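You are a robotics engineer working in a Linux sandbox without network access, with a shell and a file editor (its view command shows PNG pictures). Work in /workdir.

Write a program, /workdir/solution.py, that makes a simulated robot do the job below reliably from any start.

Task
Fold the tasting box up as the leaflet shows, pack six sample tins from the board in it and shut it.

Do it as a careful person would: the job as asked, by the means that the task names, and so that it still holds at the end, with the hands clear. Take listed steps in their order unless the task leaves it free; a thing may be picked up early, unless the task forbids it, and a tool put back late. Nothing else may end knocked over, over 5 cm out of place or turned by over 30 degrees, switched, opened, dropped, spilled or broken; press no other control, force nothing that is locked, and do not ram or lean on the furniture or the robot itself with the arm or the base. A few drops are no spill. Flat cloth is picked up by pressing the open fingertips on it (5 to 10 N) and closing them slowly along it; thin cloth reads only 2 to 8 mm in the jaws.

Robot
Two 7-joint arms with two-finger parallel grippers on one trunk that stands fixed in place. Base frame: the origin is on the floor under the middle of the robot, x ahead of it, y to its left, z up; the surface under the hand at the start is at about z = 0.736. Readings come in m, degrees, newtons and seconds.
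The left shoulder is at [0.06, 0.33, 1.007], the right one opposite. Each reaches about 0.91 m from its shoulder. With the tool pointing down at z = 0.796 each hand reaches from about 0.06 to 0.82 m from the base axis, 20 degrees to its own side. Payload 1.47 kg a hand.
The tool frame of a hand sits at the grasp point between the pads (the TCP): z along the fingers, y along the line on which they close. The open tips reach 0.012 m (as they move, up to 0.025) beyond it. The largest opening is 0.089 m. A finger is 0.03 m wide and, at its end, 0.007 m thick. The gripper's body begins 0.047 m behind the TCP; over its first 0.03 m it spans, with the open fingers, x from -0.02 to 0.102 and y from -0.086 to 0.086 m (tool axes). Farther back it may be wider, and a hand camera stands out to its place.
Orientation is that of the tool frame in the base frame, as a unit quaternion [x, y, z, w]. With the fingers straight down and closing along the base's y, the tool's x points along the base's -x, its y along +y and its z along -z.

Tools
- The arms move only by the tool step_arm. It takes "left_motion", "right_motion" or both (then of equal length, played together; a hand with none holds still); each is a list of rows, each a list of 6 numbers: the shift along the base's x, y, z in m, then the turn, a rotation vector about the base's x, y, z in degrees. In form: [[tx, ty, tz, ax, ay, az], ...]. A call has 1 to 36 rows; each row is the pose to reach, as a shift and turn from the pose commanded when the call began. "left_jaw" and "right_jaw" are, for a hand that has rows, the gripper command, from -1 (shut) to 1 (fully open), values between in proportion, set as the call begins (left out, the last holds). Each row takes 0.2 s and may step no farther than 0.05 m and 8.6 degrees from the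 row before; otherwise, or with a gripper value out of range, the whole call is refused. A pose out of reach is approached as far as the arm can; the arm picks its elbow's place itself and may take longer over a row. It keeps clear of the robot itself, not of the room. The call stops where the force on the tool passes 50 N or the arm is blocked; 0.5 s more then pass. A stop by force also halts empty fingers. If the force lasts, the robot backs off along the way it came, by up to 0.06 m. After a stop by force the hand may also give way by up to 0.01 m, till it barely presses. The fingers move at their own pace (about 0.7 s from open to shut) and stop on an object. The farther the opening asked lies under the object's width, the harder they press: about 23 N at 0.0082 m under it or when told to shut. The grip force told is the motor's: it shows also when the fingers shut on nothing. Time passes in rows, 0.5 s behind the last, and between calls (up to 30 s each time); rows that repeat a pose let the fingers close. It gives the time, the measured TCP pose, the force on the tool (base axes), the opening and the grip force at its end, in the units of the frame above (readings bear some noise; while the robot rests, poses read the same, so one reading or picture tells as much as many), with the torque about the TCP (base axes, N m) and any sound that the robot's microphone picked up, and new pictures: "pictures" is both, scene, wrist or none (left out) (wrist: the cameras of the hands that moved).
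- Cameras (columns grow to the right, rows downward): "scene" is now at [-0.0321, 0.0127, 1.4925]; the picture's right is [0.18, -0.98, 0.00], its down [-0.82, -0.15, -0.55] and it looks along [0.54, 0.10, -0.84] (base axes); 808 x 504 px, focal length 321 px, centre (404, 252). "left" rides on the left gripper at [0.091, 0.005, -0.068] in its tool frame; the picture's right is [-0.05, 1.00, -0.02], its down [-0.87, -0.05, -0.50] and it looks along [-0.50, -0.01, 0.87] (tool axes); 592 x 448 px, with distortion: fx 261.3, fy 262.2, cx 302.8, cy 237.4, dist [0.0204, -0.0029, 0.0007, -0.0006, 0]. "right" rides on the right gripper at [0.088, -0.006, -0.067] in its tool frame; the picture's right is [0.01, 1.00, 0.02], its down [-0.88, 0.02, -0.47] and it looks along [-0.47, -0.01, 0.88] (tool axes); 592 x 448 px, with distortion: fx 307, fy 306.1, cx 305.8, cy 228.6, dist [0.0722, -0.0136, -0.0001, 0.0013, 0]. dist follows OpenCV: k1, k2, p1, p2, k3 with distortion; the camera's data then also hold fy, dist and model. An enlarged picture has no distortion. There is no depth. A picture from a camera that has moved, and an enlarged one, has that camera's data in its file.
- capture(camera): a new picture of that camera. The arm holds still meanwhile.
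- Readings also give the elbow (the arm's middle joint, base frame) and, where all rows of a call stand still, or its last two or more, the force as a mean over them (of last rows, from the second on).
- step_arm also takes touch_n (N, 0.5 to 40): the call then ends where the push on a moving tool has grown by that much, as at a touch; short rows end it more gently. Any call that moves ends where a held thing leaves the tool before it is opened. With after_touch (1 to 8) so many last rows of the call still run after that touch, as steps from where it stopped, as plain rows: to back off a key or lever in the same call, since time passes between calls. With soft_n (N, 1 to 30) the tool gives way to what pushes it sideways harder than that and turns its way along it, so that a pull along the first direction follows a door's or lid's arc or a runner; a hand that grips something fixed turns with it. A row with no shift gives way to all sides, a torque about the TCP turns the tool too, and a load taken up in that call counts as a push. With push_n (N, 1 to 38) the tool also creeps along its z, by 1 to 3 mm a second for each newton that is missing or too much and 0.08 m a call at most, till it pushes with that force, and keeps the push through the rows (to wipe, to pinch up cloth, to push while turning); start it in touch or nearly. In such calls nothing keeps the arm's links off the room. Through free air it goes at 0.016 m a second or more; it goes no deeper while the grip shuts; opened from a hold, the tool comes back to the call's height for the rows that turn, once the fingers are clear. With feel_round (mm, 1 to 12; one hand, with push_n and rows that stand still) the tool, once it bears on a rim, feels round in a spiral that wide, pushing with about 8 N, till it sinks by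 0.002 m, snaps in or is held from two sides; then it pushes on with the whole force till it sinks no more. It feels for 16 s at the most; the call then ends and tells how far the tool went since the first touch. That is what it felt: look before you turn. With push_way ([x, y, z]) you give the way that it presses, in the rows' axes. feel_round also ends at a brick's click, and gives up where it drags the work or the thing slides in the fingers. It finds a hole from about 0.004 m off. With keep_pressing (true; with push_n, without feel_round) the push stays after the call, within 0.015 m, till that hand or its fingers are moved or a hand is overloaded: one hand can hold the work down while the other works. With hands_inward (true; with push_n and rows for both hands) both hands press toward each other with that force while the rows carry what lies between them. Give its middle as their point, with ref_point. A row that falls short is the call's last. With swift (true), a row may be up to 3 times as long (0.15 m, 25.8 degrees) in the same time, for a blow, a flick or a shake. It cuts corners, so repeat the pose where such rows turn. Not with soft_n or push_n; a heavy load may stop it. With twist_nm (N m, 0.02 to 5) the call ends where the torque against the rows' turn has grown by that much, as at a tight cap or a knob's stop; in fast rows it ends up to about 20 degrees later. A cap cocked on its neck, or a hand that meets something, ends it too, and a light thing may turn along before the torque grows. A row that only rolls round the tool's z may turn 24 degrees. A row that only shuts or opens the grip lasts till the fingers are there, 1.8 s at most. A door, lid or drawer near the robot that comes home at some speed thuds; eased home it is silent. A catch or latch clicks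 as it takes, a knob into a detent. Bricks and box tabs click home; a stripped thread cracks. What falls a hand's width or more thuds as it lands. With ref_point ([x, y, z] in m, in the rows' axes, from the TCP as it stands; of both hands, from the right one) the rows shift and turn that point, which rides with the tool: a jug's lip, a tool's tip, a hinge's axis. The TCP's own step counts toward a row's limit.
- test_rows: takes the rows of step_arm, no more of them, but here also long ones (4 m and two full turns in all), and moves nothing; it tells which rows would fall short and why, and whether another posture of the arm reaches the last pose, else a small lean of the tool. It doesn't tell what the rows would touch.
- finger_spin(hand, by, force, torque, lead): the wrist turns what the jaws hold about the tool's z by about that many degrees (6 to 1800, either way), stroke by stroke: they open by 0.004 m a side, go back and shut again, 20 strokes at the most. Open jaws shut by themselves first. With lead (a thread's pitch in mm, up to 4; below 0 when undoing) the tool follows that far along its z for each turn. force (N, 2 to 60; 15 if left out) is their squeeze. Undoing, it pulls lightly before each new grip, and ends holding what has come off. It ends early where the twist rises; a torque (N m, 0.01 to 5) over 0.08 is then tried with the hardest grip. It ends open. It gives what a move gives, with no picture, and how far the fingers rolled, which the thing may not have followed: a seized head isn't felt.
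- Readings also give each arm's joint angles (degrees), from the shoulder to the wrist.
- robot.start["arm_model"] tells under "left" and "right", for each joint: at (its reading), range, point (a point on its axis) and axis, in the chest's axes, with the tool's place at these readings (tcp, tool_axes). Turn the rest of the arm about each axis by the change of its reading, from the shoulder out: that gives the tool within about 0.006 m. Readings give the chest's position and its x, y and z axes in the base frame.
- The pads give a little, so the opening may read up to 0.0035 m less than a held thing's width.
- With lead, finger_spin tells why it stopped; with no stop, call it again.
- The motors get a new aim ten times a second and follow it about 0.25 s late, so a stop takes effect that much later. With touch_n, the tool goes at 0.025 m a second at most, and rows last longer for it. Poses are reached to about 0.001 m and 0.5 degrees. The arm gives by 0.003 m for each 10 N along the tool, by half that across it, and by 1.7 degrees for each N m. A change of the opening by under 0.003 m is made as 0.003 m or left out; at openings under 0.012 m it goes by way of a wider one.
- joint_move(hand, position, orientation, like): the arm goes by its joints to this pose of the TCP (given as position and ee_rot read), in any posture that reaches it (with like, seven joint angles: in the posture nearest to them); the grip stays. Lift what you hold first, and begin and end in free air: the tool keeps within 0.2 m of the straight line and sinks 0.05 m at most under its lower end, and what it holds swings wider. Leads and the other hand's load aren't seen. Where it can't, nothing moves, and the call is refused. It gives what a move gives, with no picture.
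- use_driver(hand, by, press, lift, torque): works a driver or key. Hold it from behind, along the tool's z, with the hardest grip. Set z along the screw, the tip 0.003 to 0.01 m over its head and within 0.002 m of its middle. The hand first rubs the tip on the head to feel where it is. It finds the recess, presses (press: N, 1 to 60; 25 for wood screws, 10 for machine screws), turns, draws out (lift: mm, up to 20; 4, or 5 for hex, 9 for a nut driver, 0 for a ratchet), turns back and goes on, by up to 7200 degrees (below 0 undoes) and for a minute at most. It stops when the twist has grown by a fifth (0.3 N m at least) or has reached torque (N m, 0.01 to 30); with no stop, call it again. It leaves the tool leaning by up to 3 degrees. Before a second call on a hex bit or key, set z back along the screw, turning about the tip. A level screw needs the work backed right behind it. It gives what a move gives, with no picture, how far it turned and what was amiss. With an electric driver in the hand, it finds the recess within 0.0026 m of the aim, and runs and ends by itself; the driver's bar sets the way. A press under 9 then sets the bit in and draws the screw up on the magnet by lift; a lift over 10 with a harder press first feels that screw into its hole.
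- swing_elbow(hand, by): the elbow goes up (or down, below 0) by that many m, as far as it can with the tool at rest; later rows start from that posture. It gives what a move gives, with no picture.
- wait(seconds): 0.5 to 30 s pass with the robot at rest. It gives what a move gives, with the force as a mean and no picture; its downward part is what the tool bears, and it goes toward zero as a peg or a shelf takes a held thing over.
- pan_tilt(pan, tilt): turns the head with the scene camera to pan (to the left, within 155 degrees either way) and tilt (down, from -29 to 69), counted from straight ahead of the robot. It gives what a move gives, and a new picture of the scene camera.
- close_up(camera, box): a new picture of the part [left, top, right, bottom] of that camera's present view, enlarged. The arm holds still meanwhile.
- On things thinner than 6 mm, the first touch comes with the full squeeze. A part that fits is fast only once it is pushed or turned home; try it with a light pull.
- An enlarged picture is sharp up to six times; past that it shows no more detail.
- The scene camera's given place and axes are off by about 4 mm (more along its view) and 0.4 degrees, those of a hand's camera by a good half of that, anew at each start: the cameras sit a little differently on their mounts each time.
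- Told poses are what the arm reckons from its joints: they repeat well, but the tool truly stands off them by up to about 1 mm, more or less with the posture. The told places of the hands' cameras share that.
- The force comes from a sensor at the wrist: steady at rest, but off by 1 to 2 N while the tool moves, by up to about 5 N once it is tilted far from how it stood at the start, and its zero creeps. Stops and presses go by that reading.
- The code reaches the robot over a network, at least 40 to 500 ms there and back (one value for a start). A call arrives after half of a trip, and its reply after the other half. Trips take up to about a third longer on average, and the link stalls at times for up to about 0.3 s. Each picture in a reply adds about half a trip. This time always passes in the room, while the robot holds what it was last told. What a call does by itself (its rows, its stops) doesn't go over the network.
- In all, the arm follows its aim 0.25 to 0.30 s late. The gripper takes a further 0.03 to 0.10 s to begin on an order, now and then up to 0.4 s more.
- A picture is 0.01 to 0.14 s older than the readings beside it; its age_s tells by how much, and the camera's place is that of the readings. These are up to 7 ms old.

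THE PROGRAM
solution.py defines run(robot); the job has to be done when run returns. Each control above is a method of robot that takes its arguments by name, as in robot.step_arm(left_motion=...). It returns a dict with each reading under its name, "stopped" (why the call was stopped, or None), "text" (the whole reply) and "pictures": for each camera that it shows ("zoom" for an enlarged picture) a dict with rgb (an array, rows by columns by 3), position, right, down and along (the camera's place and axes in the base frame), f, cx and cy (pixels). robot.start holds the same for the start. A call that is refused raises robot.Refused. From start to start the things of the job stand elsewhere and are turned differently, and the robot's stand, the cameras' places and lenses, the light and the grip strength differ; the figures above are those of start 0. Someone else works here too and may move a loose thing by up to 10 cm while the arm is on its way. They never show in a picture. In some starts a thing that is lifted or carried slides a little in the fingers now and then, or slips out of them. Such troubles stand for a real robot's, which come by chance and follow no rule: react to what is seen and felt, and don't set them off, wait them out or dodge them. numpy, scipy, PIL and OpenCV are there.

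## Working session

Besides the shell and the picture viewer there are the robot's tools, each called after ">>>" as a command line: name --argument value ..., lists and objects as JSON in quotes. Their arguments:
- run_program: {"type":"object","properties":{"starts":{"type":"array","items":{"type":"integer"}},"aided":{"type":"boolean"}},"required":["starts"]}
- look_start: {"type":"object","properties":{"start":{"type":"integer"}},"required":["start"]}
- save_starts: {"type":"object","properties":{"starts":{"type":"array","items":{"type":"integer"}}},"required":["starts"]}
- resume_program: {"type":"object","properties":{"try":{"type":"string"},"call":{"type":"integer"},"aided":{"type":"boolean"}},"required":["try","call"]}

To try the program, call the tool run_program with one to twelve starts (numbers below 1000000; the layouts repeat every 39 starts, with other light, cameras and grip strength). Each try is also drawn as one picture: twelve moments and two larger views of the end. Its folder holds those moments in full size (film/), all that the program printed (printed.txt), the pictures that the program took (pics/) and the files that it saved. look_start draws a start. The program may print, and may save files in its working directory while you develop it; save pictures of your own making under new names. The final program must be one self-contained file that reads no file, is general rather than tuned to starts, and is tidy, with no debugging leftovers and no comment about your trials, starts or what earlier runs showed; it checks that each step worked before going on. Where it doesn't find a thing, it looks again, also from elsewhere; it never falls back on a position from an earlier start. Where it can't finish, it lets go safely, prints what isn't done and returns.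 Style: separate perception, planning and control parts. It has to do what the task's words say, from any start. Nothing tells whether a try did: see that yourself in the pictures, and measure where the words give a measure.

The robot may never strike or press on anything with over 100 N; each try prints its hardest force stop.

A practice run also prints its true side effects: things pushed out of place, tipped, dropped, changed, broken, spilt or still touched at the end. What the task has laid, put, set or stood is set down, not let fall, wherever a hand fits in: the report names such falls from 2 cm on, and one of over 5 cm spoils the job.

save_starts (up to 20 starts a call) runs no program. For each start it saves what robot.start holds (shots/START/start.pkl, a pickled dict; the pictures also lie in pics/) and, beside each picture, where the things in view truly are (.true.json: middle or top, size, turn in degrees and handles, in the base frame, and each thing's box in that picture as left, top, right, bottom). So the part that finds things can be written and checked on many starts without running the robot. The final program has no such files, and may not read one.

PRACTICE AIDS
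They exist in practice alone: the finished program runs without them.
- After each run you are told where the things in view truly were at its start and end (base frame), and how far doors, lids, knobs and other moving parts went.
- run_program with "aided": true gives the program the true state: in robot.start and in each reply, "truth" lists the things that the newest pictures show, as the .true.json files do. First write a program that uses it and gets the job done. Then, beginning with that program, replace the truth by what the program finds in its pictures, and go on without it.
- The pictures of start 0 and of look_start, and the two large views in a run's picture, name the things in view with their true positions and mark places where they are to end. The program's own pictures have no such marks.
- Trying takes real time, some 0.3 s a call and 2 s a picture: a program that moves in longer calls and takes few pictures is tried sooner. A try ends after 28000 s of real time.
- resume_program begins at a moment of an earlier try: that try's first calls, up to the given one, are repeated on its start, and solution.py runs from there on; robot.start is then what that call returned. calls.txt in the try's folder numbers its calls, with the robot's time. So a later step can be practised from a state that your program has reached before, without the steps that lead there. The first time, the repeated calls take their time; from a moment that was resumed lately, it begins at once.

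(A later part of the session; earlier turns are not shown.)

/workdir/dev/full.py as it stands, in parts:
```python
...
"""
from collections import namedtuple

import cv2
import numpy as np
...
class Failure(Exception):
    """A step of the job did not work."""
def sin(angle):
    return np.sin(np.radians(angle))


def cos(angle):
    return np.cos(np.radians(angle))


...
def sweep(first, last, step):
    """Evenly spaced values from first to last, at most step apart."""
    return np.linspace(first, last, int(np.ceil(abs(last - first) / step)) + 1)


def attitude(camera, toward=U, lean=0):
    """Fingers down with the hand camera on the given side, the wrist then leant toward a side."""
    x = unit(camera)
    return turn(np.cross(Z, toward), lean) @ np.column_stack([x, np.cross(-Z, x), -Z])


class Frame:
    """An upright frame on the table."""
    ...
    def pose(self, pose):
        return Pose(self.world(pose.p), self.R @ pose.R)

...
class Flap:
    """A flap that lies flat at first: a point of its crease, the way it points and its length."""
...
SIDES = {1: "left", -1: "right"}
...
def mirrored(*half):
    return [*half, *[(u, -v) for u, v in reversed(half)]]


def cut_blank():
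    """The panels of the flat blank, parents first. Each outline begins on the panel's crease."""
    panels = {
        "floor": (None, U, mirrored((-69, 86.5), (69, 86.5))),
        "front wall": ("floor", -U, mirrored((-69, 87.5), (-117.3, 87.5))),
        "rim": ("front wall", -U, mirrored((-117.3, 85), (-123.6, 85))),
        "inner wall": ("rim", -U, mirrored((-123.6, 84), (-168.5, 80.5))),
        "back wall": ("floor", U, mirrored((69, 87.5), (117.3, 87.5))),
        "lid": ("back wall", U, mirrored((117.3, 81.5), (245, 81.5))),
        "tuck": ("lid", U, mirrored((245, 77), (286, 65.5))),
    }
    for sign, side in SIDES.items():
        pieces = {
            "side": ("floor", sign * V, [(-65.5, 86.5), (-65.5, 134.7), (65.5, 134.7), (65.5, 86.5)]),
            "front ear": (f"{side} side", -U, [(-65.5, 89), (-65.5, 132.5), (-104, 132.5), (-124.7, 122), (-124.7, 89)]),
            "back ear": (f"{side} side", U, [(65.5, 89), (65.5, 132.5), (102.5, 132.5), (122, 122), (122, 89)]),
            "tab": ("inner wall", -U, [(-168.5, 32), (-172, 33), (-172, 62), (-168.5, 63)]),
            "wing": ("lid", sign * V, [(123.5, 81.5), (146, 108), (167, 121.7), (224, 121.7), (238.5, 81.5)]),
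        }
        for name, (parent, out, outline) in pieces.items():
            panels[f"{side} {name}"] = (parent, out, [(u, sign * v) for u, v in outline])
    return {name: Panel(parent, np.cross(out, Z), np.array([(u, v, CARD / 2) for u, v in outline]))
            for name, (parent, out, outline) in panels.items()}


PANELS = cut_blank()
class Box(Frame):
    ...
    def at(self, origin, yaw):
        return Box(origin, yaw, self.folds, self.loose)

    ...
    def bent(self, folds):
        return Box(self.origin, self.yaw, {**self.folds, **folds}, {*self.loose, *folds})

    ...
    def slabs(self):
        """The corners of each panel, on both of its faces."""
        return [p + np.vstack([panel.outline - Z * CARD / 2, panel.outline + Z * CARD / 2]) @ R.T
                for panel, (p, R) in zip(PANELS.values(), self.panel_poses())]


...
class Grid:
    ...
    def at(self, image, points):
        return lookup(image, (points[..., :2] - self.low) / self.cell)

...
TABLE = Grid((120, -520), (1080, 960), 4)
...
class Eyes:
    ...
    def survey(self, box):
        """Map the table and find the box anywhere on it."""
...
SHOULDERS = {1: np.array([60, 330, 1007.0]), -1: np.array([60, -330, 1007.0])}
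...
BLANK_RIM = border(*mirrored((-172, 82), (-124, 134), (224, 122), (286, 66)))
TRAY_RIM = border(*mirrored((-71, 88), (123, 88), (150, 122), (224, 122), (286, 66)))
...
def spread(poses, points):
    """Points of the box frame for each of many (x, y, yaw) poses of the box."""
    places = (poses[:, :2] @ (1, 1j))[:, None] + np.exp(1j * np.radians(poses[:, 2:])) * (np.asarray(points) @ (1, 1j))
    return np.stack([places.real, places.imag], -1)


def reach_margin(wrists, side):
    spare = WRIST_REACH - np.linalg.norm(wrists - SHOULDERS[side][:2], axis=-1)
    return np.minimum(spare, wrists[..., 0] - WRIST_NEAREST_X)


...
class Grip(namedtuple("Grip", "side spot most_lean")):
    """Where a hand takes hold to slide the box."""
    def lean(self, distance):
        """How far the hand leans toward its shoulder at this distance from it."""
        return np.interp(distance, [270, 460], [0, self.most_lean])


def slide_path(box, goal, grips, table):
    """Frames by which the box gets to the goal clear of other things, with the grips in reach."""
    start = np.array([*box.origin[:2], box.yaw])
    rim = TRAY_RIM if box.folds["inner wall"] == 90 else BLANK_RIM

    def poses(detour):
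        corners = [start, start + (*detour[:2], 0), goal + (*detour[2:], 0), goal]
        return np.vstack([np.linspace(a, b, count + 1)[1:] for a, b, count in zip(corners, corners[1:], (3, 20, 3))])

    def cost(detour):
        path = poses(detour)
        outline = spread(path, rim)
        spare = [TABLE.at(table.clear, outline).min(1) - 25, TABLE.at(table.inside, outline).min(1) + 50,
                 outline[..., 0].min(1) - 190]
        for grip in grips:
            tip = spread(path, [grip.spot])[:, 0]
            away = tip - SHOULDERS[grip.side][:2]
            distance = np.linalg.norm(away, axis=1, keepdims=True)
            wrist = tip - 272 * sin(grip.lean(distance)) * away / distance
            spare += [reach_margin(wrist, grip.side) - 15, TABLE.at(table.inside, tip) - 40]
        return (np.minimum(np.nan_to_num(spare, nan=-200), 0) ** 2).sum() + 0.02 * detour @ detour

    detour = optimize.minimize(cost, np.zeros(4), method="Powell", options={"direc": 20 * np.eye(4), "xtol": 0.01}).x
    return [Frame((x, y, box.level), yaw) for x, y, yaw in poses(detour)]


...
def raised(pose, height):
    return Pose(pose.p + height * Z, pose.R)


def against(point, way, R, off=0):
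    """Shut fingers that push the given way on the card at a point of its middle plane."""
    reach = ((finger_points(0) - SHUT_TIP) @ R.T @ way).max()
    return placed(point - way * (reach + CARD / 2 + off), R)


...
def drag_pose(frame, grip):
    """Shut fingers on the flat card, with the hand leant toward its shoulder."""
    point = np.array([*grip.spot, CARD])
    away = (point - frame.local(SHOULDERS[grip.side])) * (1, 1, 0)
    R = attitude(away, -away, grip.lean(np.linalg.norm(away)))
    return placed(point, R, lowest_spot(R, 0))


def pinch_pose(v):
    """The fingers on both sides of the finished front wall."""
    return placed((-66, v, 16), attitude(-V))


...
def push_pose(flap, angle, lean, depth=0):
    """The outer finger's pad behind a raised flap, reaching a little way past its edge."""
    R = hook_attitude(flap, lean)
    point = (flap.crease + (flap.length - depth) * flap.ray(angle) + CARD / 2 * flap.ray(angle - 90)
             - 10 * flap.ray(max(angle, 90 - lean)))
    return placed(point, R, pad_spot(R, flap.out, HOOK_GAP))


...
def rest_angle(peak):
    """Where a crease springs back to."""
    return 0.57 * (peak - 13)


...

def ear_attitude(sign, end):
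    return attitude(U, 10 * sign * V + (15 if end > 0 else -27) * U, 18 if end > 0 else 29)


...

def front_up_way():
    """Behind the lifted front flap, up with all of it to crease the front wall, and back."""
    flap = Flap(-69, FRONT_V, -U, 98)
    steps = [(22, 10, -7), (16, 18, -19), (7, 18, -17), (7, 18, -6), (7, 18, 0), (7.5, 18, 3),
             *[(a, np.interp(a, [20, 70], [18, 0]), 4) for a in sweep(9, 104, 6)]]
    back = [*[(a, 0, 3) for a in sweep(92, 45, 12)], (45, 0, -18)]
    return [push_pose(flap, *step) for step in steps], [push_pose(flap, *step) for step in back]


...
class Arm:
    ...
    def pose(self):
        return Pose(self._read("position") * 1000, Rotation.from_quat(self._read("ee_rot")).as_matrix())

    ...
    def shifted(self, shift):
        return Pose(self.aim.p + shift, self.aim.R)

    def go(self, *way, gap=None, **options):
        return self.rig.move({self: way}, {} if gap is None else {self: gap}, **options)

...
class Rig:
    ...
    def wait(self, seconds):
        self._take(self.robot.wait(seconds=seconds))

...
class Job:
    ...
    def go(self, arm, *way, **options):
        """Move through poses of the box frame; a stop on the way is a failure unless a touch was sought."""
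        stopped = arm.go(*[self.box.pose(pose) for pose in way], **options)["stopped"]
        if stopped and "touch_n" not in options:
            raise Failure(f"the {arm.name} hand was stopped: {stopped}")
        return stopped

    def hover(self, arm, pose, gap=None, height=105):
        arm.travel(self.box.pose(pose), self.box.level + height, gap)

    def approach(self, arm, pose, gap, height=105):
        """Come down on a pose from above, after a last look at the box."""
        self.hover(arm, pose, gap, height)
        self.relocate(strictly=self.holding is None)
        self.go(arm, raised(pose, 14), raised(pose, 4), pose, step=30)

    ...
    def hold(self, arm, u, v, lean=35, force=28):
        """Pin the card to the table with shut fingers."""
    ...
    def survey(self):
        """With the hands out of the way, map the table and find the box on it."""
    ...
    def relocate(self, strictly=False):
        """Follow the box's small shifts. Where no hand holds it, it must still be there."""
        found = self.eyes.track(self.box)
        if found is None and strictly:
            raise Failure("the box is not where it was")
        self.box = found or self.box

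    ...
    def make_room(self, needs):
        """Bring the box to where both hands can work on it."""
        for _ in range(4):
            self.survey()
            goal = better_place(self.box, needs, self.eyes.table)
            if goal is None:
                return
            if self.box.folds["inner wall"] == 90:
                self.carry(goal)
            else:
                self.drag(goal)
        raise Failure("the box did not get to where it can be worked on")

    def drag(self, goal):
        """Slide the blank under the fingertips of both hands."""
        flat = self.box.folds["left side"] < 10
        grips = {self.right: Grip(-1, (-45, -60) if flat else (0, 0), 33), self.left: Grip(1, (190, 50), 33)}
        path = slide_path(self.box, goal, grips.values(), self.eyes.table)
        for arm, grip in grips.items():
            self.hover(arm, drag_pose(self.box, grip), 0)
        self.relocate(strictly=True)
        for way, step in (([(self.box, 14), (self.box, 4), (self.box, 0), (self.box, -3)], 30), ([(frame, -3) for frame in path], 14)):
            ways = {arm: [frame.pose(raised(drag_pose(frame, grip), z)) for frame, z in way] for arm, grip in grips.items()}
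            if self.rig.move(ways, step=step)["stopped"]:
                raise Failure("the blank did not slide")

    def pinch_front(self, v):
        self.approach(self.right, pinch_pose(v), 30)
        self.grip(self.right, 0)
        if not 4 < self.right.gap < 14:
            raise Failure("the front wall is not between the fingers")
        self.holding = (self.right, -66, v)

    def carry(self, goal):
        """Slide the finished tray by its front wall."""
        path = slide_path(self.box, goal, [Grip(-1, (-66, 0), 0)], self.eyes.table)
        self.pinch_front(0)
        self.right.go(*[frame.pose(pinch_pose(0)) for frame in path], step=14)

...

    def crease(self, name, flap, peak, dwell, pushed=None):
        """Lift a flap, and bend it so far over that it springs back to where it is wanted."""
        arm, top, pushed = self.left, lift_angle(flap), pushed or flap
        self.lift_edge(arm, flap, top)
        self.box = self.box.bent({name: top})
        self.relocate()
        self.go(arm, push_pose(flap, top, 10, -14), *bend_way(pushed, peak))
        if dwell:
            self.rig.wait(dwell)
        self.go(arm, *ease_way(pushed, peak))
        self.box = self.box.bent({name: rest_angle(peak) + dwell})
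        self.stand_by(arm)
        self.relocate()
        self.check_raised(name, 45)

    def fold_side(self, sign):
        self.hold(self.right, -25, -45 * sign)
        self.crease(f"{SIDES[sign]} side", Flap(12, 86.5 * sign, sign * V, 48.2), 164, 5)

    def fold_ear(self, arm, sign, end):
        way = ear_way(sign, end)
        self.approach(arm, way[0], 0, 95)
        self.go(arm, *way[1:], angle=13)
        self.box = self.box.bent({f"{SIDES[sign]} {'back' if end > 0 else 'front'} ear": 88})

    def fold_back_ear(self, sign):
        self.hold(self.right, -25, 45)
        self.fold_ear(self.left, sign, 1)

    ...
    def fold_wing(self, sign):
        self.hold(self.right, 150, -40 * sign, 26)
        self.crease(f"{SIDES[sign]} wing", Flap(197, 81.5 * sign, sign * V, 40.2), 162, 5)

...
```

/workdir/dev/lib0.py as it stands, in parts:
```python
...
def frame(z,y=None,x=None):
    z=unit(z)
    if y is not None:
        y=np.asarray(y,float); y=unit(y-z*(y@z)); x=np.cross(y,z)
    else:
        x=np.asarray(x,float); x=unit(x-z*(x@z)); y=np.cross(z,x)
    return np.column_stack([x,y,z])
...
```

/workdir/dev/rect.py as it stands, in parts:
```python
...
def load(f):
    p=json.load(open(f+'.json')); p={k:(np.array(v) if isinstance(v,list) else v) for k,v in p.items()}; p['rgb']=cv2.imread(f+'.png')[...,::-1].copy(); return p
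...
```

```bash
cd /workdir && cat runs/047_start0/log.txt | cut -c1-220; tail -30 solution.py; cat runs/046_start14/log.txt | cut -c1-200 | sed -n '1,200p' | grep -v "^\S* \S*   [LR]\[[^]]*\] F\[-\?0\.[0-9] -\?0\.[0-9] -\?0\.[0-9]\] g[0-9]*  $"
```

```text
100 183s STEP 4 fold_back_ear -1  Ls=92 Lfe=-38 Lbe=-38 Rs=86
101 186s   L[82.1 -130.9 72.4] F[0.2 -0.2 0.2] g0 R[-19.5 44.1 4.7] F[-2.8 1.5 27.2] g0   Rbe=-13
102 186s   fit [477.2 200.7 72.9] q0.66 err[-0.8 -2.3 0.1 -0.1] 
103 189s   L[80.6 -130.8 26.5] F[0.2 -0.0 0.2] g0 R[-18.1 44.1 4.7] F[-2.8 1.6 26.9] g0  
104 190s   L[110.2 -94.2 26.4] F[0.4 -1.1 0.7] g0 R[-18.1 44.0 4.7] F[-3.0 1.5 27.3] g0   Rs=87 Rbe=11
106 192s   L[108.4 -64.6 29.4] F[9.3 -11.4 -1.6] g0 R[-17.6 45.3 6.3] F[-5.1 2.0 29.8] g0   fw=2 bw=-10 Rbe=28 lid=7
108 194s   L[89.8 -54.0 38.8] F[27.7 -18.7 11.9] g0 R[-24.4 51.8 7.4] F[-18.2 10.0 31.0] g0   fw=4 bw=-16 Rs=116 Rbe=34
110 196s   L[52.7 -68.5 39.3] F[23.5 -14.8 11.7] g0 R[-25.2 49.1 7.5] F[-15.6 6.7 25.8] g0   fw=3 bw=-12 Rs=108 Rbe=36
112 198s   L[51.6 -69.0 38.9] F[22.3 -15.4 11.5] g0 R[-25.0 49.5 7.3] F[-16.4 7.7 27.8] g0   bw=-12 Rs=107
114 200s   L[69.6 -53.4 37.8] F[1.5 -15.4 12.1] g0 R[-17.8 56.2 7.9] F[-5.3 11.8 23.9] g0   bw=-13 Rs=109
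116 202s   L[93.2 -50.2 66.8] F[-0.3 0.1 0.2] g0 R[-16.8 53.3 4.7] F[-2.1 9.2 26.0] g0   fw=1 bw=0 Rs=86 Rbe=17
117 202s END 
spy_on(Outline,'fit',note_fit)
spy_on(Eyes,'fold_angle',lambda s,r,box,name,a:log('  angle',name,r))
spy_on(Eyes,'calibrate',lambda s,r,*a:log('  calib',err(r),*[fmt(m*[1,1,1,10,10,10]) for m in s.mounts.values()]))
spy_on(Eyes,'tins',lambda s,r,box,*a:log('  tins',*[fmt(box.local(t)) for t in r]))
def run(robot):
    spy=Spy(robot); job=spy.job=Job(spy)
    steps=[s for p in job.steps().values() for s in p]; first=0
    if STATE:
        first,o,yaw,folds,loose,mounts,hold=STATE; job.box=Box(o,yaw,{**job.box.folds,**folds},loose); job.gaze=job.GAZES[0]
        for m,v in zip(job.eyes.mounts.values(),mounts): m[:]=v
        if hold: job.holding=(getattr(job,hold[0]),*hold[1:])
        job.eyes.table=Table(job.eyes.view('scene'),job.box.level)
    if 'tweak' in globals(): tweak(job)
    try:
        for i,step in list(enumerate(steps))[first:LAST]:
            b=job.box; h=job.holding
            print(repr((SPY.n,(i,b.origin.round(2).tolist(),round(float(b.yaw),2),{k:round(float(v),1) for k,v in b.folds.items() if v},b.loose,[m.round(3).tolist() for m in job.eyes.mounts.values()],h and (h[0].name,*h[1:])))),file=open('states.txt','a'),flush=True)
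            log('STEP',i,step[1].__name__,*[a for a in step[2:] if isinstance(a,int)])
            if RETRY or i<2: job.attempt(*step)
            else: step[1](*step[2:])
        print('done')
    except Exception as e:
        log('FAIL',traceback.format_exc()); print('FAIL',i,repr(e))
    log('END'); print(' '.join('%s=%.0f'%(SHORT.get(n,n),t['now']) for n,t in spy.truth.items() if 'now' in t))
    job.eyes.outline(job.box)
def tweak(j):
    def fold_ear(arm,sign,end):
        way=ear_way(sign,end); j.approach(arm,way[0],0,95)
        for i in range(1,len(way),4): j.go(arm,*way[i:i+4]); SPY.capture(camera='scene')
    j.fold_ear=fold_ear
0 0s STEP 0 feel_table 
5 7s   fit [511.9 321.3 6.2] q0.98 err[-6.1 7.3 1.0 0.2] 
7 13s   fit [514.0 320.2 6.1] q1.00 err[-4.0 6.2 1.0 0.1] 
8 15s   R[7.8 9.1 39.0] F[-0.2 -0.4 1.0] g0  
9 18s   R[8.9 10.3 10.2] F[-0.4 0.1 1.2] g0 > stopped in row 2 (right hand): the force on the tool changed by as much as was asked; the commanded pose now lies on the row's line, as far along as the t
10 20s   R[8.9 10.2 10.1] F[-1.5 -1.8 6.4] g0  
10 20s STEP 1 calibrate 
15 26s   fit [514.1 322.8 6.3] q0.98 err[-4.9 7.8 -0.2 0.3] 
18 34s   fit [515.1 322.6 6.2] q1.00 err[-3.9 7.6 -0.2 0.2] 
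19 36s   L[202.8 51.5 11.2] F[0.5 0.2 2.6] g0 R[-36.0 -49.2 11.2] F[-1.6 -1.5 4.8] g0  
20 43s   L[-2.8 155.7 8.0] F[0.5 -0.6 0.0] g0 R[11.0 -95.4 11.5] F[-1.2 1.2 4.6] g0  
25 51s   R[11.2 -98.0 149.6] F[-0.8 0.2 1.0] g0  
28 54s   fit [535.0 309.4 22.3] q0.97 err[-4.0 8.4 -0.2 0.3] 
31 62s   fit [535.9 309.0 22.3] q1.00 err[-3.1 8.0 -0.2 0.3] 
32 64s   L[202.9 46.9 11.0] F[-2.1 -0.1 5.0] g0 R[-33.2 -52.6 11.5] F[-1.2 -0.6 4.0] g0  
33 70s   L[93.1 81.1 11.0] F[-4.0 -1.1 8.2] g0 R[-44.7 -129.7 11.3] F[-2.7 -1.0 6.7] g0  
41 82s   fit [516.9 262.2 41.5] q0.98 err[-4.1 8.2 -0.2 0.5] 
44 89s   fit [518.0 261.5 41.7] q0.97 err[-3.0 7.5 -0.2 0.7] 
45 91s   L[202.3 42.5 11.4] F[-0.4 -0.2 5.0] g0 R[-32.5 -57.9 11.4] F[-2.3 0.2 4.8] g0  
46 97s   L[186.2 106.3 11.2] F[-1.5 1.5 6.7] g0 R[-16.5 -45.2 11.3] F[-2.6 1.7 5.9] g0  
54 109s   fit [509.2 278.4 50.8] q0.98 err[-3.8 7.4 -0.2 0.8] 
57 116s   fit [510.2 278.4 51.0] q0.97 err[-2.8 7.4 -0.2 1.0] 
58 118s   L[200.5 41.3 11.3] F[-0.5 -0.2 3.9] g0 R[-31.6 -60.7 11.3] F[-0.9 0.3 3.9] g0  
59 124s   L[145.3 137.8 10.6] F[1.1 1.8 6.1] g0 R[-22.5 -51.2 11.7] F[-1.2 1.8 5.2] g0  
67 135s   fit [489.6 285.6 67.6] q0.97 err[-3.4 6.6 -0.2 0.6] 
70 142s   fit [491.0 285.4 67.9] q0.95 err[-2.0 6.4 -0.2 0.9] 
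71 144s   L[197.5 40.0 10.9] F[-1.3 0.9 7.2] g0 R[-31.9 -64.5 11.3] F[-1.6 1.0 3.9] g0  
72 150s   L[181.5 69.7 10.5] F[2.3 3.0 7.5] g0 R[-35.5 -62.4 11.3] F[-0.4 1.1 4.6] g0  
80 160s   fit [481.1 282.0 73.0] q0.97 err[-3.9 6.0 -0.2 0.0] 
83 165s   L[80.3 -0.2 161.8] F[0.3 -0.0 0.5] g89 R[-696.6 -54.9 284.1] F[-0.1 0.6 0.0] g0  
86 170s   L[140.4 0.2 161.8] F[0.1 0.0 0.3] g89 R[-696.4 -54.8 284.2] F[0.1 0.8 -0.2] g0  
90 177s   L[340.2 -39.6 141.6] F[0.5 -0.2 0.1] g89 R[-119.8 -31.8 163.4] F[0.3 0.2 -0.2] g89  
93 182s   L[340.2 -39.6 141.6] F[0.3 -0.3 -0.1] g89 R[-119.9 29.9 162.5] F[-0.4 0.2 0.0] g89  
96 186s   fit [481.0 281.7 73.0] q0.97 err[-4.0 5.7 -0.2 0.0] 
96 186s   fit [481.1 282.0 73.0] q0.97 err[-3.9 6.0 -0.2 0.0] 
96 186s   fit [483.1 275.8 72.4] q0.96 err[-1.9 -0.2 -0.2 -0.6] 
96 186s   fit [484.9 273.4 72.6] q0.90 err[-0.1 -2.6 -0.2 -0.4] 
96 186s   fit [489.4 278.0 73.1] q0.69 err[4.4 2.0 -0.2 0.1] 
96 186s   fit [480.3 269.1 72.9] q0.89 err[-4.7 -6.9 -0.2 -0.1] 
96 186s   calib err[-0.5 -1.3 -0.2 -0.4] [1.2 2.6 -5.2 1.4 4.4 3.3] [-0.6 0.0 -1.6 1.4 -0.5 -0.7] [4.5 2.2 3.1 -0.7 1.9 1.6] 
96 186s STEP 2 fold_side 1 
99 189s   fit [484.7 274.7 72.7] q0.96 err[-0.3 -1.3 -0.2 -0.3] 
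101 193s   R[-17.2 -46.4 5.0] F[-6.1 2.4 24.8] g0  
102 193s   fit [486.2 276.7 72.8] q0.96 err[0.2 -1.3 -0.2 -0.2] 
103 196s   L[12.1 123.8 80.5] F[1.2 -0.1 -0.2] g34  
104 196s   fit [486.4 277.1 72.7] q1.00 err[0.4 -0.9 -0.2 -0.3] 
106 200s   L[12.0 122.7 2.9] F[-1.6 6.4 18.7] g35  
107 202s   L[11.4 116.0 2.8] F[-0.2 11.5 14.5] g36  
108 205s   L[11.9 105.2 29.4] F[4.0 10.9 2.4] g36   Ls=33
109 205s   fit [488.1 277.1 72.0] q0.97 err[-0.9 -0.9 -0.2 -1.0] 
110 212s   L[11.8 33.9 18.2] F[0.5 7.9 15.4] g36   Lfe=-57 Ls=156 Lbe=-57
111 218s   L[11.7 33.4 16.3] F[0.3 5.0 10.7] g35 R[-18.7 -47.1 4.8] F[-4.9 0.2 27.9] g0   Lfe=-73 Ls=159 Lbe=-73
112 220s   L[12.0 89.5 50.9] F[0.4 -0.5 -0.6] g34   Lfe=-40 Ls=93 Lbe=-40
115 224s   fit [489.3 277.2 72.6] q0.88 err[-0.7 -0.8 -0.2 -0.4] 
116 224s   angle left side 95 
116 224s STEP 3 fold_side -1 
119 230s   R[-19.3 46.1 87.0] F[-0.1 1.0 0.4] g0  
120 230s   fit [485.2 273.7 72.3] q0.83 err[-0.8 -1.3 -0.2 0.3] 
121 232s   R[-19.5 45.0 7.1] F[-0.2 1.1 0.6] g0  
122 234s   R[-17.3 44.7 4.6] F[-6.5 0.9 26.1] g0  
123 234s   fit [486.5 275.5 72.5] q0.86 err[-0.5 -0.5 -0.2 0.5] 
125 238s   fit [486.9 275.8 72.5] q0.86 err[-0.1 -1.2 -0.2 0.5] 
127 242s   L[12.5 -124.0 2.6] F[0.7 -0.3 3.8] g34  
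128 244s   L[12.2 -115.8 4.5] F[1.4 -7.4 -0.2] g36   Rs=1
129 247s   L[13.6 -102.9 34.1] F[2.4 -8.0 2.1] g36   Rs=40
130 247s   fit [485.5 276.2 72.8] q0.80 err[-0.5 -1.8 -0.2 -0.2] 
131 253s   L[11.8 -40.8 24.6] F[0.3 -6.2 14.5] g36   Rfe=-15 Rs=143 Rbe=-15
132 259s   L[11.9 -38.2 21.8] F[0.7 -4.3 11.2] g36 R[-18.6 45.3 4.6] F[-4.5 1.3 27.3] g0   Rfe=-37 Rs=149 Rbe=-37
133 261s   L[11.8 -89.2 51.1] F[0.8 -0.2 0.3] g34   Rfe=-16 Rs=86 Rbe=-16
135 266s   L[341.1 -39.3 129.2] F[1.2 -0.5 -0.3] g34  
136 266s   fit [485.7 277.0 72.7] q0.83 err[-0.3 -1.0 -0.2 -0.3] 
137 266s   angle right side 85 
137 266s STEP 4 fold_back_ear -1 
139 269s   fit [485.6 277.0 72.7] q0.83 err[-0.4 -1.0 -0.2 -0.3] 
141 278s   L[93.0 -50.1 65.5] F[1.2 0.3 0.0] g0   fw=1 Rs=74 Rbe=82
141 278s STEP 5 fold_back_ear 1 
144 281s   fit [478.9 277.8 72.4] q0.83 err[-0.1 -0.2 -0.2 -0.6] 
146 289s   L[92.4 51.9 65.3] F[0.8 0.6 0.3] g0   Ls=78 Lbe=84
146 289s END 
```

```bash
cd /workdir && cat dev/resid.py; cat dev/aid.py | head -40; python3 - <<'E'
import json,glob,numpy as np
np.set_printoptions(suppress=True,precision=1,linewidth=200)
acc={}
for s in range(39):
    T={}
    for f in glob.glob(f'shots/{s}/**/*.true.json',recursive=True):
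        d=json.load(open(f)); d=d if isinstance(d,list) else d.get('things',d)
        for t in d: T[t['name']]=t
    if 'tasting box' not in T: continue
    b=T['tasting box']; a=np.radians(b['yaw']+90); R=np.array([[np.cos(a),-np.sin(a)],[np.sin(a),np.cos(a)]])
    for n,t in T.items():
        if n.startswith('tasting box'):
            acc.setdefault(n,[]).append([*((np.array(t['centre'][:2])-b['centre'][:2])@R*1000),*np.array(t['size'])*1000])
    if s==0: print(json.dumps(T['tasting box'])); print(json.dumps(T['tasting box lid']))
for n,v in acc.items(): print(n,len(v),np.mean(v,0))
E
```

```text
import sys; sys.path.insert(0,'dev')
from fits import *
import collections
np.set_printoptions(suppress=True,precision=1,linewidth=170)
acc=collections.defaultdict(lambda:[[],[]]); names=list(PANELS)
for run in sys.argv[1:]:
    F=list(fits(run)); i=[k for k,(n,v,b) in enumerate(F) if v.picture.get('dist') is not None][0]
    e=Eyes(None,None); e.table=AnyTable; views=[v for n,v,b in F[i-1:i+4]]
    for v,c in zip(views,('scene','left','left','right','right')): v.mount=e.mounts[c]
    b=e.calibrate(F[i][2],views); print(run,b.origin,round(b.yaw,2))
    for k,v in enumerate(views):
        E=e.outline(b,v).edges(b,3); m=E.misses(b); print('  view',k,len(m),'mean %.2f sd %.2f'%(np.median(m[E.found]),m[E.found].std()))
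        for p,s,x,f in zip(E.panel,E.spots,m,E.found):
            if not f: continue
            o=PANELS[names[p]].outline[:,:2]; d=[abs((bb-a)[0]*(s[1]-a[1])-(bb-a)[1]*(s[0]-a[0]))/np.linalg.norm(bb-a) for a,bb in zip(o,np.roll(o,-1,0))]; j=int(np.argmin(d))
            nm=names[p].replace('left ','').replace('right ','')
            key=(nm,j,int(s[0]) if nm=='wing' and j<2 else 0); acc[key][k>0].append(x)
for k in sorted(acc): print(k,*['%.1f(%d)'%(np.median(a),len(a)) if a else '-' for a in acc[k]],end='; ')

# ---------------- dev only
np.set_printoptions(suppress=True,precision=1,linewidth=170)
SHORT={'left side':'Ls','right side':'Rs','left front ear':'Lfe','right front ear':'Rfe','left back ear':'Lbe','right back ear':'Rbe','front wall':'fw','wall top':'top','inner wall':'in','back wall':'bw','lid':'lid','left lid wing':'Lw','right lid wing':'Rw'}
class Spy:
    def __init__(s,robot):
        s._r=robot; s.truth={}; s.shown={}; s.tins=[]; s.clock=0; s.Refused=robot.Refused; s.n=0
        s.start=robot.start if 'left_position' in robot.start else robot.wait(seconds=0.5)
        s._take(s.start); globals()['SPY']=s
    def _take(s,r):
        s.clock=r.get('clock',s.clock)
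        T=r.get('truth') or []
        for t in T: s.truth[t['name'].replace('tasting box ','')]=t
        if any(t['name']=='sample tin' for t in T): s.tins=[t for t in T if t['name']=='sample tin']
        return r
    def __getattr__(s,name):
        f=getattr(s._r,name)
        def g(**k):
            r=s._take(f(**k)); s.n+=1
            if name in('step_arm','wait'):
                extra=[l for l in r['text'].split('\n') if not l.startswith(('left_','right_','clock','chest','head','left joints','right joints','stops so far'))]
                if extra: print('  >',' | '.join(extra)[:170])
            return r
        return g
def log(*a):
    ch=''
    for n,t in SPY.truth.items():
        if 'now' in t and abs(t['now']-SPY.shown.get(n,0))>0.7: SPY.shown[n]=t['now']; ch+=' %s=%.0f'%(SHORT.get(n,n),t['now'])
    t=SPY.truth.get('tasting box')
    if t:
        b=(t['centre'][0],t['centre'][1],t['yaw'],t['tilt'])
        if b!=SPY.shown.get('box'): SPY.shown['box']=b; ch+=' box%s'%(b,)
    print('%.0f'%SPY.clock,*[round(x,1) if isinstance(x,float) else x for x in a],ch)
def shot(job,pt=(0,0,20),half=160,cam='scene'):
    p=SPY.scene if cam=='scene' else SPY.capture(camera=cam)['pictures'][cam]
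    d=job.box.world(pt)/1000-p['position']; z=d@p['along']; u=p['cx']+p['f']*(d@p['right'])/z; v=p['cy']+p['f']*(d@p['down'])/z
    H,W=p['rgb'].shape[:2]; hw=p['f']*half/1000/z; hh=hw*H/W
    SPY.close_up(camera=cam,box=[int(max(0,u-hw)),int(max(0,v-hh)),int(min(W,u+hw)),int(min(H,v+hh))])
def true_locate(job):
    t=SPY.truth['tasting box']Traceback (most recent call last):
  File "<stdin>", line 13, in <module>
KeyError: 'centre'
```

```bash
cd /workdir && python3 - <<'E'
import json,glob,numpy as np
np.set_printoptions(suppress=True,precision=1,linewidth=200)
acc={}
for s in range(39):
    T={}
    for f in glob.glob(f'shots/{s}/**/*.true.json',recursive=True):
        d=json.load(open(f)); d=d if isinstance(d,list) else d.get('things',d)
        for t in d: T[t['name']]=t
    if 'tasting box' not in T: continue
    b=T['tasting box']; a=np.radians(b['yaw']+90); R=np.array([[np.cos(a),-np.sin(a)],[np.sin(a),np.cos(a)]])
    if s==0: print(json.dumps(T['tasting box'])); print(json.dumps(T['tasting box lid']))
    for n,t in T.items():
        if n.startswith('tasting box'):
            for k,v in t.items():
                if isinstance(v,list) and len(v)==3 and k!='size' and abs(v[2]-0.74)<0.05:
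                    acc.setdefault((n,k),[]).append([*((np.array(v[:2])-b['centre'][:2])@R*1000)])
for n,v in acc.items(): print(n,len(v),np.mean(v,0))
E
tail -5 dev/aid.py
```

```text
{"name": "tasting box", "centre": [0.488, 0.217, 0.738], "size": [0.173, 0.138, 0.003], "yaw": -104.0, "tilt": 0, "foot_top_z": [0.736, 0.739], "box": [275, 135, 411, 243]}
    if job.box is None: job.z0=t['foot_top_z'][0]*1000
    job.box=Frame([t['centre'][0]*1000,t['centre'][1]*1000,job.z0],t['yaw']+90)
def aided_job(robot):
    spy=Spy(robot); spy.scene=spy.capture(camera='scene')['pictures']['scene']; Job.locate=true_locate
    job=Job(spy); job.locate(); return jobTraceback (most recent call last):
  File "<stdin>", line 11, in <module>
KeyError: 'tasting box lid'
```

```bash
cd /workdir && cat shots/0/pics/*scene.true.json | head -c 2500; echo; python3 dev/resid.py runs/046_start0 runs/046_start14
```

```text
{"time_s": 0.0, "things": [{"name": "tasting box", "centre": [0.488, 0.217, 0.738], "size": [0.173, 0.138, 0.003], "yaw": -104.0, "tilt": 0, "foot_top_z": [0.736, 0.739], "box": [327, 214, 403, 270]}, {"name": "sample tin", "centre": [0.476, -0.179, 0.757], "size": [0.035, 0.035, 0.021], "yaw": -33.0, "tilt": 0, "foot_top_z": [0.746, 0.768], "box": [499, 255, 514, 269]}, {"name": "tasting box inside", "top": [0.49, 0.217, 0.739], "size": [0.146, 0.101], "yaw": -104.0}, {"name": "sample tin", "centre": [0.411, -0.06, 0.757], "size": [0.035, 0.035, 0.021], "yaw": -138.0, "tilt": 0, "foot_top_z": [0.746, 0.768], "box": [453, 268, 467, 283]}, {"name": "sample tin", "centre": [0.551, -0.178, 0.757], "size": [0.035, 0.035, 0.021], "yaw": -73.0, "tilt": 0, "foot_top_z": [0.746, 0.768], "box": [499, 233, 514, 247]}, {"name": "sample tin", "centre": [0.408, -0.14, 0.757], "size": [0.035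, 0.035, 0.021], "yaw": 45.0, "tilt": 0, "foot_top_z": [0.746, 0.768], "box": [484, 274, 499, 289]}, {"name": "sample tin", "centre": [0.555, -0.107, 0.757], "size": [0.035, 0.035, 0.021], "yaw": -127.0, "tilt": 0, "foot_top_z": [0.746, 0.768], "box": [475, 228, 488, 242]}, {"name": "sample tin", "centre": [0.465, -0.077, 0.757], "size": [0.035, 0.035, 0.021], "yaw": -89.0, "tilt": 0, "foot_top_z": [0.746, 0.768], "box": [461, 252, 476, 267]}, {"name": "tasting box right side", "centre": [0.461, 0.11, 0.738], "moves": "turns", "axis": [-0.97, 0.24, 0.0], "pivot": [0.467, 0.133, 0.738], "now": 0.0, "shut_open": [90.0, 0.0], "box": [382, 234, 418, 276]}, {"name": "board", "centre": [0.478, -0.122, 0.741], "size": [0.157, 0.231, 0.01], "yaw": -93.0, "tilt": 0, "foot_top_z": [0.736, 0.746], "box": [449, 223, 515, 305]}, {"name": "tasting box right front ear", "centre": [0.369, 0.133, 0.738], "handles": [[0.348, 0.143, 0.738]], "moves": "turns", "axis": [0.24, 0.97, 0.0], "pivot": [0.397, 0.125, 0.738], "now": -0.0, "shut_open": [90.0, 0.0], "box": [373, 269, 397, 292]}, {"name": "tasting box front wall", "centre": [0.397, 0.24, 0.738], "moves": "turns", "axis": [0.24, 0.97, 0.0], "pivot": [0.421, 0.234, 0.738], "now": -0.0, "shut_open": [90.0, 0.0], "box": [318, 248, 382, 285]}, {"name": "tasting box wall top", "centre": [0.371, 0.247, 0.738], "moves": "turns", "axis": [0.24, 0.97, 0.0], "pivot": [0.374, 0.246, 0.738], "now": -0.0, "shut_open": [90.0, 0.0], "box": [318, 261, 372, 286]}, {"name": "tasting box inner wall", "centre": [0.345, 0.253, 0.738], "handles": [[0.33, 0.257, 0.738]],Traceback (most recent call last):
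  File "/workdir/dev/resid.py", line 7, in <module>
    F=list(fits(run)); i=[k for k,(n,v,b) in enumerate(F) if v.picture.get('dist') is not None][0]
  File "/workdir/dev/fits.py", line 6, in fits
    d=glob.glob(f'runs/{run}*')[0]; pics=[f[:-5] for f in sorted(glob.glob(d+'/pics/*.json')) if 'true' not in f]; meta=[json.load(open(f+'.json')) for f in pics]
      ~~~~~~~~~~~~~~~~~~~~~~~~~^^^
IndexError: list index out of range
```

```bash
cd /workdir && python3 - <<'E'
import json,glob,numpy as np
np.set_printoptions(suppress=True,precision=1,linewidth=200)
acc={}
for s in range(39):
    T={}
    for f in glob.glob(f'shots/{s}/**/*.true.json',recursive=True):
        d=json.load(open(f)); d=d if isinstance(d,list) else d.get('things',d)
        for t in d: T[t['name']]=t
    if 'tasting box' not in T: continue
    b=T['tasting box']; a=np.radians(b['yaw']+90); R=np.array([[np.cos(a),-np.sin(a)],[np.sin(a),np.cos(a)]])
    for n,t in T.items():
        if n.startswith('tasting box'):
            for k,v in t.items():
                if isinstance(v,list) and len(v)==3 and k!='size' and abs(v[2]-0.74)<0.05:
                    acc.setdefault((n,k),[]).append([*((np.array(v[:2])-b['centre'][:2])@R*1000)])
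print('; '.join('%s %s %s'%(n[0][12:],n[1],np.mean(v,0)) for n,v in acc.items()))
E
python3 dev/resid.py 046_start0 046_start14
```

```text
 centre [0. 0.]; inside top [1.9 0.1]; right side centre [   0.  -110.6]; right side pivot [  0.1 -86.5]; right front ear centre [ -95.  -110.5]; right front ear pivot [ -65.7 -111.1]; front wall centre [-93.3   0.1]; front wall pivot [-69.1   0.1]; wall top centre [-120.7    0.2]; wall top pivot [-117.     0.1]; inner wall centre [-147.6    0.2]; inner wall pivot [-123.9    0.1]; right back ear centre [  92.3 -111. ]; right back ear pivot [  65.4 -111.7]; back wall centre [93.4 -0.1]; back wall pivot [69.2 -0. ]; left side centre [  0.3 110.7]; left side pivot [ 0.2 86.5]; left front ear centre [-94.8 110.5]; left front ear pivot [-65.6 111.2]; left back ear centre [ 92.7 110.6]; left back ear pivot [ 65.6 111.2]; left lid wing centre [184.2 100.2]; left lid wing pivot [181.2  82.2]; lid centre [181.2  -0.2]; lid pivot [117.1  -0.2]; lid flap centre [264.5  -0. ]; lid flap pivot [244.7  -0. ]; right lid wing centre [ 183.9 -100.1]; right lid wing pivot [181.5 -82.4]
046_start0 [474.9 199.4 736.1] 74.03
  view 0 221 mean 0.46 sd 0.65
  view 1 156 mean 1.03 sd 0.70
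  view 2 195 mean 1.00 sd 0.89
  view 3 111 mean 0.29 sd 0.67
  view 4 122 mean 0.28 sd 0.61
046_start14 [484.5 274.7 736.8] 72.63
  view 0 220 mean 0.19 sd 0.77
  view 1 146 mean 0.10 sd 0.88
  view 2 192 mean 0.23 sd 1.19
  view 3 122 mean 0.62 sd 0.74
  view 4 128 mean 0.67 sd 0.61
('back ear', 1, 0) 0.4(24) 0.5(67); ('back ear', 2, 0) 0.7(12) 0.8(36); ('back ear', 3, 0) 0.4(18) 0.5(56); ('front ear', 1, 0) 0.5(24) 0.4(48); ('front ear', 2, 0) 0.8(12) 0.8(24); ('front ear', 3, 0) 0.2(20) 0.2(45); ('inner wall', 0, 0) 0.5(14) 0.3(22); ('inner wall', 1, 0) 0.8(32) 0.8(88); ('inner wall', 2, 0) 0.1(14) 0.4(42); ('lid', 0, 0) 1.9(2) 1.8(4); ('lid', 1, 0) 1.8(4) 2.2(8); ('lid', 2, 0) 1.3(2) 1.7(4); ('side', 1, 0) 0.1(84) 0.3(249); ('tab', 1, 0) -0.1(16) 0.2(46); ('tuck', 0, 0) 0.7(14) 1.0(23); ('tuck', 1, 0) 0.1(42) 0.5(42); ('tuck', 2, 0) 0.6(14) 0.8(21); ('wing', 0, 130) 3.5(1) 3.5(4); ('wing', 0, 134) 3.6(4) 3.7(12); ('wing', 0, 139) 3.4(4) 3.5(12); ('wing', 0, 143) 2.7(4) 2.9(12); ('wing', 1, 148) 1.7(4) 1.8(11); ('wing', 1, 153) 1.5(4) 1.6(11); ('wing', 1, 159) 0.9(4) 1.0(11); ('wing', 1, 164) 0.2(4) 0.2(11); ('wing', 2, 0) 0.5(36) 0.8(76); ('wing', 3, 0) 1.1(28) 1.1(56); 
```

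```bash
cd /workdir && cat > dev/ed.py <<'E'
import glob
def sub(old,new,count=1):
    hits=[f for f in glob.glob('/workdir/src/*.py') if old in open(f).read()]
    assert len(hits)==1,(hits,old)
    s=open(hits[0]).read(); assert s.count(old)==count,(s.count(old),old)
    open(hits[0],'w').write(s.replace(old,new))
def between(first,after,new):
    """replace from the start of `first` up to the start of `after`"""
    hits=[f for f in glob.glob('/workdir/src/*.py') if first in open(f).read()]
    assert len(hits)==1,(hits,first)
    s=open(hits[0]).read(); assert s.count(first)==1,first
    i=s.index(first); j=s.index(after,i+1) if after else len(s)
    open(hits[0],'w').write(s[:i]+new+s[j:])
E
git init -q 2>/dev/null; cat > .gitignore <<'E'
runs
shots
pics
view
start0
__pycache__
E
git add -A >/dev/null 2>&1; git -c user.name=a -c user.email=a@b commit -qm "full program" 2>&1 | tail -1
python3 - <<'E'
import sys; sys.path.insert(0,'dev')
from ed import *
sub('from collections import namedtuple\n','from collections import namedtuple\nfrom itertools import product\n')
sub('mirrored((117.3, 81.5), (245, 81.5))','mirrored((117.3, 82.3), (246.3, 82.3))')
sub('mirrored((245, 77), (286, 65.5))','mirrored((245, 77.5), (286, 66))')
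sub('(-168.5, 80.5))),','(-169, 80.5))),')
sub('[(123.5, 81.5), (146, 108), (167, 121.7), (224, 121.7), (238.5, 81.5)]','[(123.5, 82.3), (135, 100), (149, 112), (167, 121.7), (224.5, 121.7), (239, 82.3)]')
between('def slide_path(','',
'''DRAG_SPOTS = {-1: {"floor": (0, 0), "inner wall": (-138, 0), "left front ear": (-90, 104), "right front ear": (-90, -104)},
              1: {"tuck": (258, 0), "left wing": (195, 95), "right wing": (195, -95), "left back ear": (88, 104)}}

Slide = namedtuple("Slide", "grips frames cost")


def distance_to_arm(points, wrists, side):
    arm, points = wrists - SHOULDERS[side][:2], points - SHOULDERS[side][:2]
    share = np.clip((points * arm).sum(1) / (arm * arm).sum(1), 0, 1)
    return np.linalg.norm(points - share[:, None] * arm, axis=1)


def plan_slide(box, goal, grips, table):
    """How the box gets to the goal clear of other things, with the grips in reach and the arms apart."""
    start = np.array([*box.origin[:2], box.yaw])
    rim = TRAY_RIM if box.folds["inner wall"] == 90 else BLANK_RIM

    def poses(detour):
        corners = [start, start + (*detour[:2], 0), goal + (*detour[2:], 0), goal]
        return np.vstack([np.linspace(a, b, count + 1)[1:] for a, b, count in zip(corners, corners[1:], (3, 20, 3))])

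    def cost(detour):
        path, wrists = poses(detour), {}
        outline = spread(path, rim)
        spare = [TABLE.at(table.clear, outline).min(1) - 25, TABLE.at(table.inside, outline).min(1) + 50,
                 outline[..., 0].min(1) - 190]
        for grip in grips:
            tip = spread(path, [grip.spot])[:, 0]
            away = tip - SHOULDERS[grip.side][:2]
            distance = np.linalg.norm(away, axis=1, keepdims=True)
            wrists[grip.side] = tip - 272 * sin(grip.lean(distance)) * away / distance
            spare += [2 * (reach_margin(wrists[grip.side], grip.side) - 15), 2 * (TABLE.at(table.inside, tip) - 40)]
        spare += [distance_to_arm(wrists[-side], wrists[side], side) - 180 for side in wrists if -side in wrists]
        return (np.minimum(np.nan_to_num(spare, nan=-200), 0) ** 2).sum() + 0.02 * detour @ detour

    best = optimize.minimize(cost, np.zeros(4), method="Powell", options={"direc": 20 * np.eye(4), "xtol": 0.05, "ftol": 0.01})
    return Slide(grips, [Frame((x, y, box.level), yaw) for x, y, yaw in poses(best.x)], best.fun)


def plan_drag(box, goal, table):
    """A slide with both hands on panels that lie flat. Small panels far apart turn the blank best."""
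    flat = [name for name, slab in zip(PANELS, box.slabs()) if slab[:, 2].max() < box.level + 8]
    choices = [[Grip(side, spot, 33) for name, spot in DRAG_SPOTS[side].items() if name in flat] for side in (-1, 1)]
    return min((plan_slide(box, goal, grips, table) for grips in product(*choices)),
               key=lambda slide: slide.cost - 10 * np.linalg.norm(np.subtract(*[grip.spot for grip in slide.grips])))


''')
between('    def drag(self, goal):','    def pinch_front','''    def drag(self, goal):
        """Slide the blank under the fingertips of both hands."""
        slide = plan_drag(self.box, goal, self.eyes.table)
        grips = dict(zip((self.right, self.left), slide.grips))

        def move(frames, heights, **options):
            ways = {arm: [frame.pose(raised(drag_pose(frame, grip), z)) for frame in frames for z in heights]
                    for arm, grip in grips.items()}
            if self.rig.move(ways, **options)["stopped"]:
                raise Failure("the blank did not slide")

        for arm, grip in grips.items():
            self.hover(arm, drag_pose(self.box, grip), 0)
        self.relocate(strictly=True)
        move([self.box], (14, 4, 0, -2), step=30)
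        move([self.box] * 3 + slide.frames, [-2], step=18, push_n=14, push_way=[0, 0, -1])

''')
sub('''        path = slide_path(self.box, goal, [Grip(-1, (-66, 0), 0)], self.eyes.table)
        self.pinch_front(0)
        self.right.go(*[frame.pose(pinch_pose(0)) for frame in path], step=14)''','''        slide = plan_slide(self.box, goal, [Grip(-1, (-66, 0), 0)], self.eyes.table)
        self.pinch_front(0)
        self.right.go(*[frame.pose(pinch_pose(0)) for frame in slide.frames], step=14)''')
sub('for _ in range(4):\n            self.survey()','for _ in range(5):\n            self.survey()')
sub('''        if dwell:
            self.rig.wait(dwell)
''','''        self.keep_bent(arm, push_pose(pushed, peak - 3, 4), dwell)
''')
sub('''    def crease(self, name''','''    def keep_bent(self, arm, pose, seconds):
        """A crease sets while it is held. The arm gives under the load, so it is sent on by what it lacks."""
        for _ in range(round(seconds / 1.5)):
            lack = np.clip(self.box.pose(pose).p - arm.pose.p, -5, 5)
            arm.go(*[arm.shifted(lack * (np.linalg.norm(arm.force) < 25))] * 4)

    def crease(self, name''')
sub('48.2), 164, 5)\n','48.2), 163, 6)\n')
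sub('''        self.hold(self.right, -25, -45 * sign)
''','''        self.hold(self.right, -25, -45 * sign)
''')
sub('''        self.box = self.box.bent({name: rest_angle(peak) + dwell})
''','''        ears = [ear for ear, panel in PANELS.items() if panel.parent == name]
        self.box = self.box.bent({name: rest_angle(peak) + dwell, **dict.fromkeys(ears, -35)})
''')
sub('Flap(197, 81.5 * sign, sign * V, 40.2), 162, 5)','Flap(197, 82.3 * sign, sign * V, 39.6), 162, 5)')
between('def ear_attitude','def front_up_way','''def ear_pose(sign, end, angle):
    """Shut fingers behind an ear. They push low down, or the side would tilt and jam the ear on the floor."""
    crease = np.array([65.5 * end, 86.5 * sign, 11 if end > 0 else 14])
    ray, way = (end * U * cos(a) - sign * V * sin(a) for a in (angle, angle + 90))
    return against(crease + 45 * ray, way, attitude(U, end * U, 15 if end > 0 else 27))


def nudge_way(sign):
    """Shut fingers set a side exactly upright."""
    steps = [(108, 64), (108, 34), (98, 34), (92, 34), (88, 34), (84.5, 34), (84.5, 34), (84.5, 34), (98, 34)]
    R = attitude(U, 10 * sign * V - 27 * U, 29)
    return [against(np.array([-35, sign * v, z]), -sign * V, R) for v, z in steps]


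''')
between('    def fold_ear(self','    def fold_back_ear','''    def fold_ear(self, arm, sign, end, peak=163):
        """Swing an ear of an upright side in, far enough for it to stay at a right angle."""
        def way(*angles):
            return [ear_pose(sign, end, angle) for angle in angles]

        self.approach(arm, *way(-58), 0, 95)
        if self.go(arm, *way(*sweep(-45, 60, 13)), touch_n=8):
            raise Failure("the ear is stuck")
        self.go(arm, *way(*sweep(72, peak, 13), *[peak] * 5, *sweep(peak - 18, 76, 20)), raised(*way(76), 55))
        self.box = self.box.bent({f"{SIDES[sign]} {'back' if end > 0 else 'front'} ear": 88})

''')
E
cat dev/p3.py
```

```text
bash: line 292: git: command not found
import sys,pickle,json,time; sys.path.insert(0,'dev')
from full import *
def hiders(st):
    class R: start=st
    return Rig(R).solids()
def things(s): return [t for c in('scene','left','right') for t in json.load(open(f'shots/{s}/pics/000_{c}.true.json'))['things']]
def world(s):
    st=pickle.load(open(f'shots/{s}/start.pkl','rb')); t=[t for t in things(s) if t['name']=='tasting box'][0]; z=t['foot_top_z'][0]*1000
    v=View(st['pictures']['scene'],np.zeros(6),hiders(st)); T=Table(v,z); o=Outline(v,TABLE,z,T); b=o.search(Box((500,150,z),0))
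    b,q=Outline(v,Grid(b.origin[:2]-330,b.origin[:2]+330,1.5),z,T).fit(b); T.mark_obstacles(b)
    ob=(T.clear<0)&(v.cover(TABLE,v.hiders,z)==0); x,y=np.moveaxis(TABLE.points,-1,0)
    lf=ndimage.binary_opening(ob&(x>600)&(y>-250)&(y<650)&(v.at(v.warmth,TABLE.points,z)<T.grey+0.3)&(v.at(v.light,TABLE.points,z)>T.light+0.2),iterations=2)
    if lf.any(): ob|=TABLE.cover([TABLE.points[lf]])>0
    T.clear=signed_distance(~ob); return T,b,st
def handpts():
    blk=lambda xs,y,zs:np.mgrid[xs[0]:xs[1]:5j,-y:y:5j,zs[0]:zs[1]:5j].reshape(3,-1).T
    return np.vstack([blk((-15,15),13,(-20,25)),blk((-20,20),55,(-35,-60)),blk((-37,37),65,(-60,-150)),blk((-57,-33),22,(-78,-118)),blk((70,112),22,(-60,-105)),blk((-55,55),55,(-150,-300))])
if __name__=='__main__':
  from scipy.spatial.distance import cdist
  H=handpts()
  for s in range(39):
    T,b,st=world(s); t0=time.process_time(); g=better_place(b,TRAY_WORK,T)
    if g is None: print(s,'stay'); continue
    grips=[Grip(-1,(-45,-60),33),Grip(1,(190,50),33)]; path=slide_path(b,g,grips,T); P=np.array([[*f.origin[:2],f.yaw] for f in [b]+path])
    cl=TABLE.at(T.clear,spread(P,BLANK_RIM)).min(1); ins=TABLE.at(T.inside,spread(P,BLANK_RIM)).min()
    po=[[f.pose(drag_pose(f,q)) for q in grips] for f in [b]+path]
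    rm=[min(reach_margin((p[k].p-247*p[k].R[:,2])[:2],q.side) for p in po) for k,q in enumerate(grips)]
    hh=min(cdist(*[a.p+H@a.R.T for a in p]).min() for p in po[::3])
    print(s,P[0].round().astype(int),g.astype(int),'clear %d>%d in %d reach %d %d hh %d'%(cl[0],cl[2:].min(),ins,*rm,hh))
```

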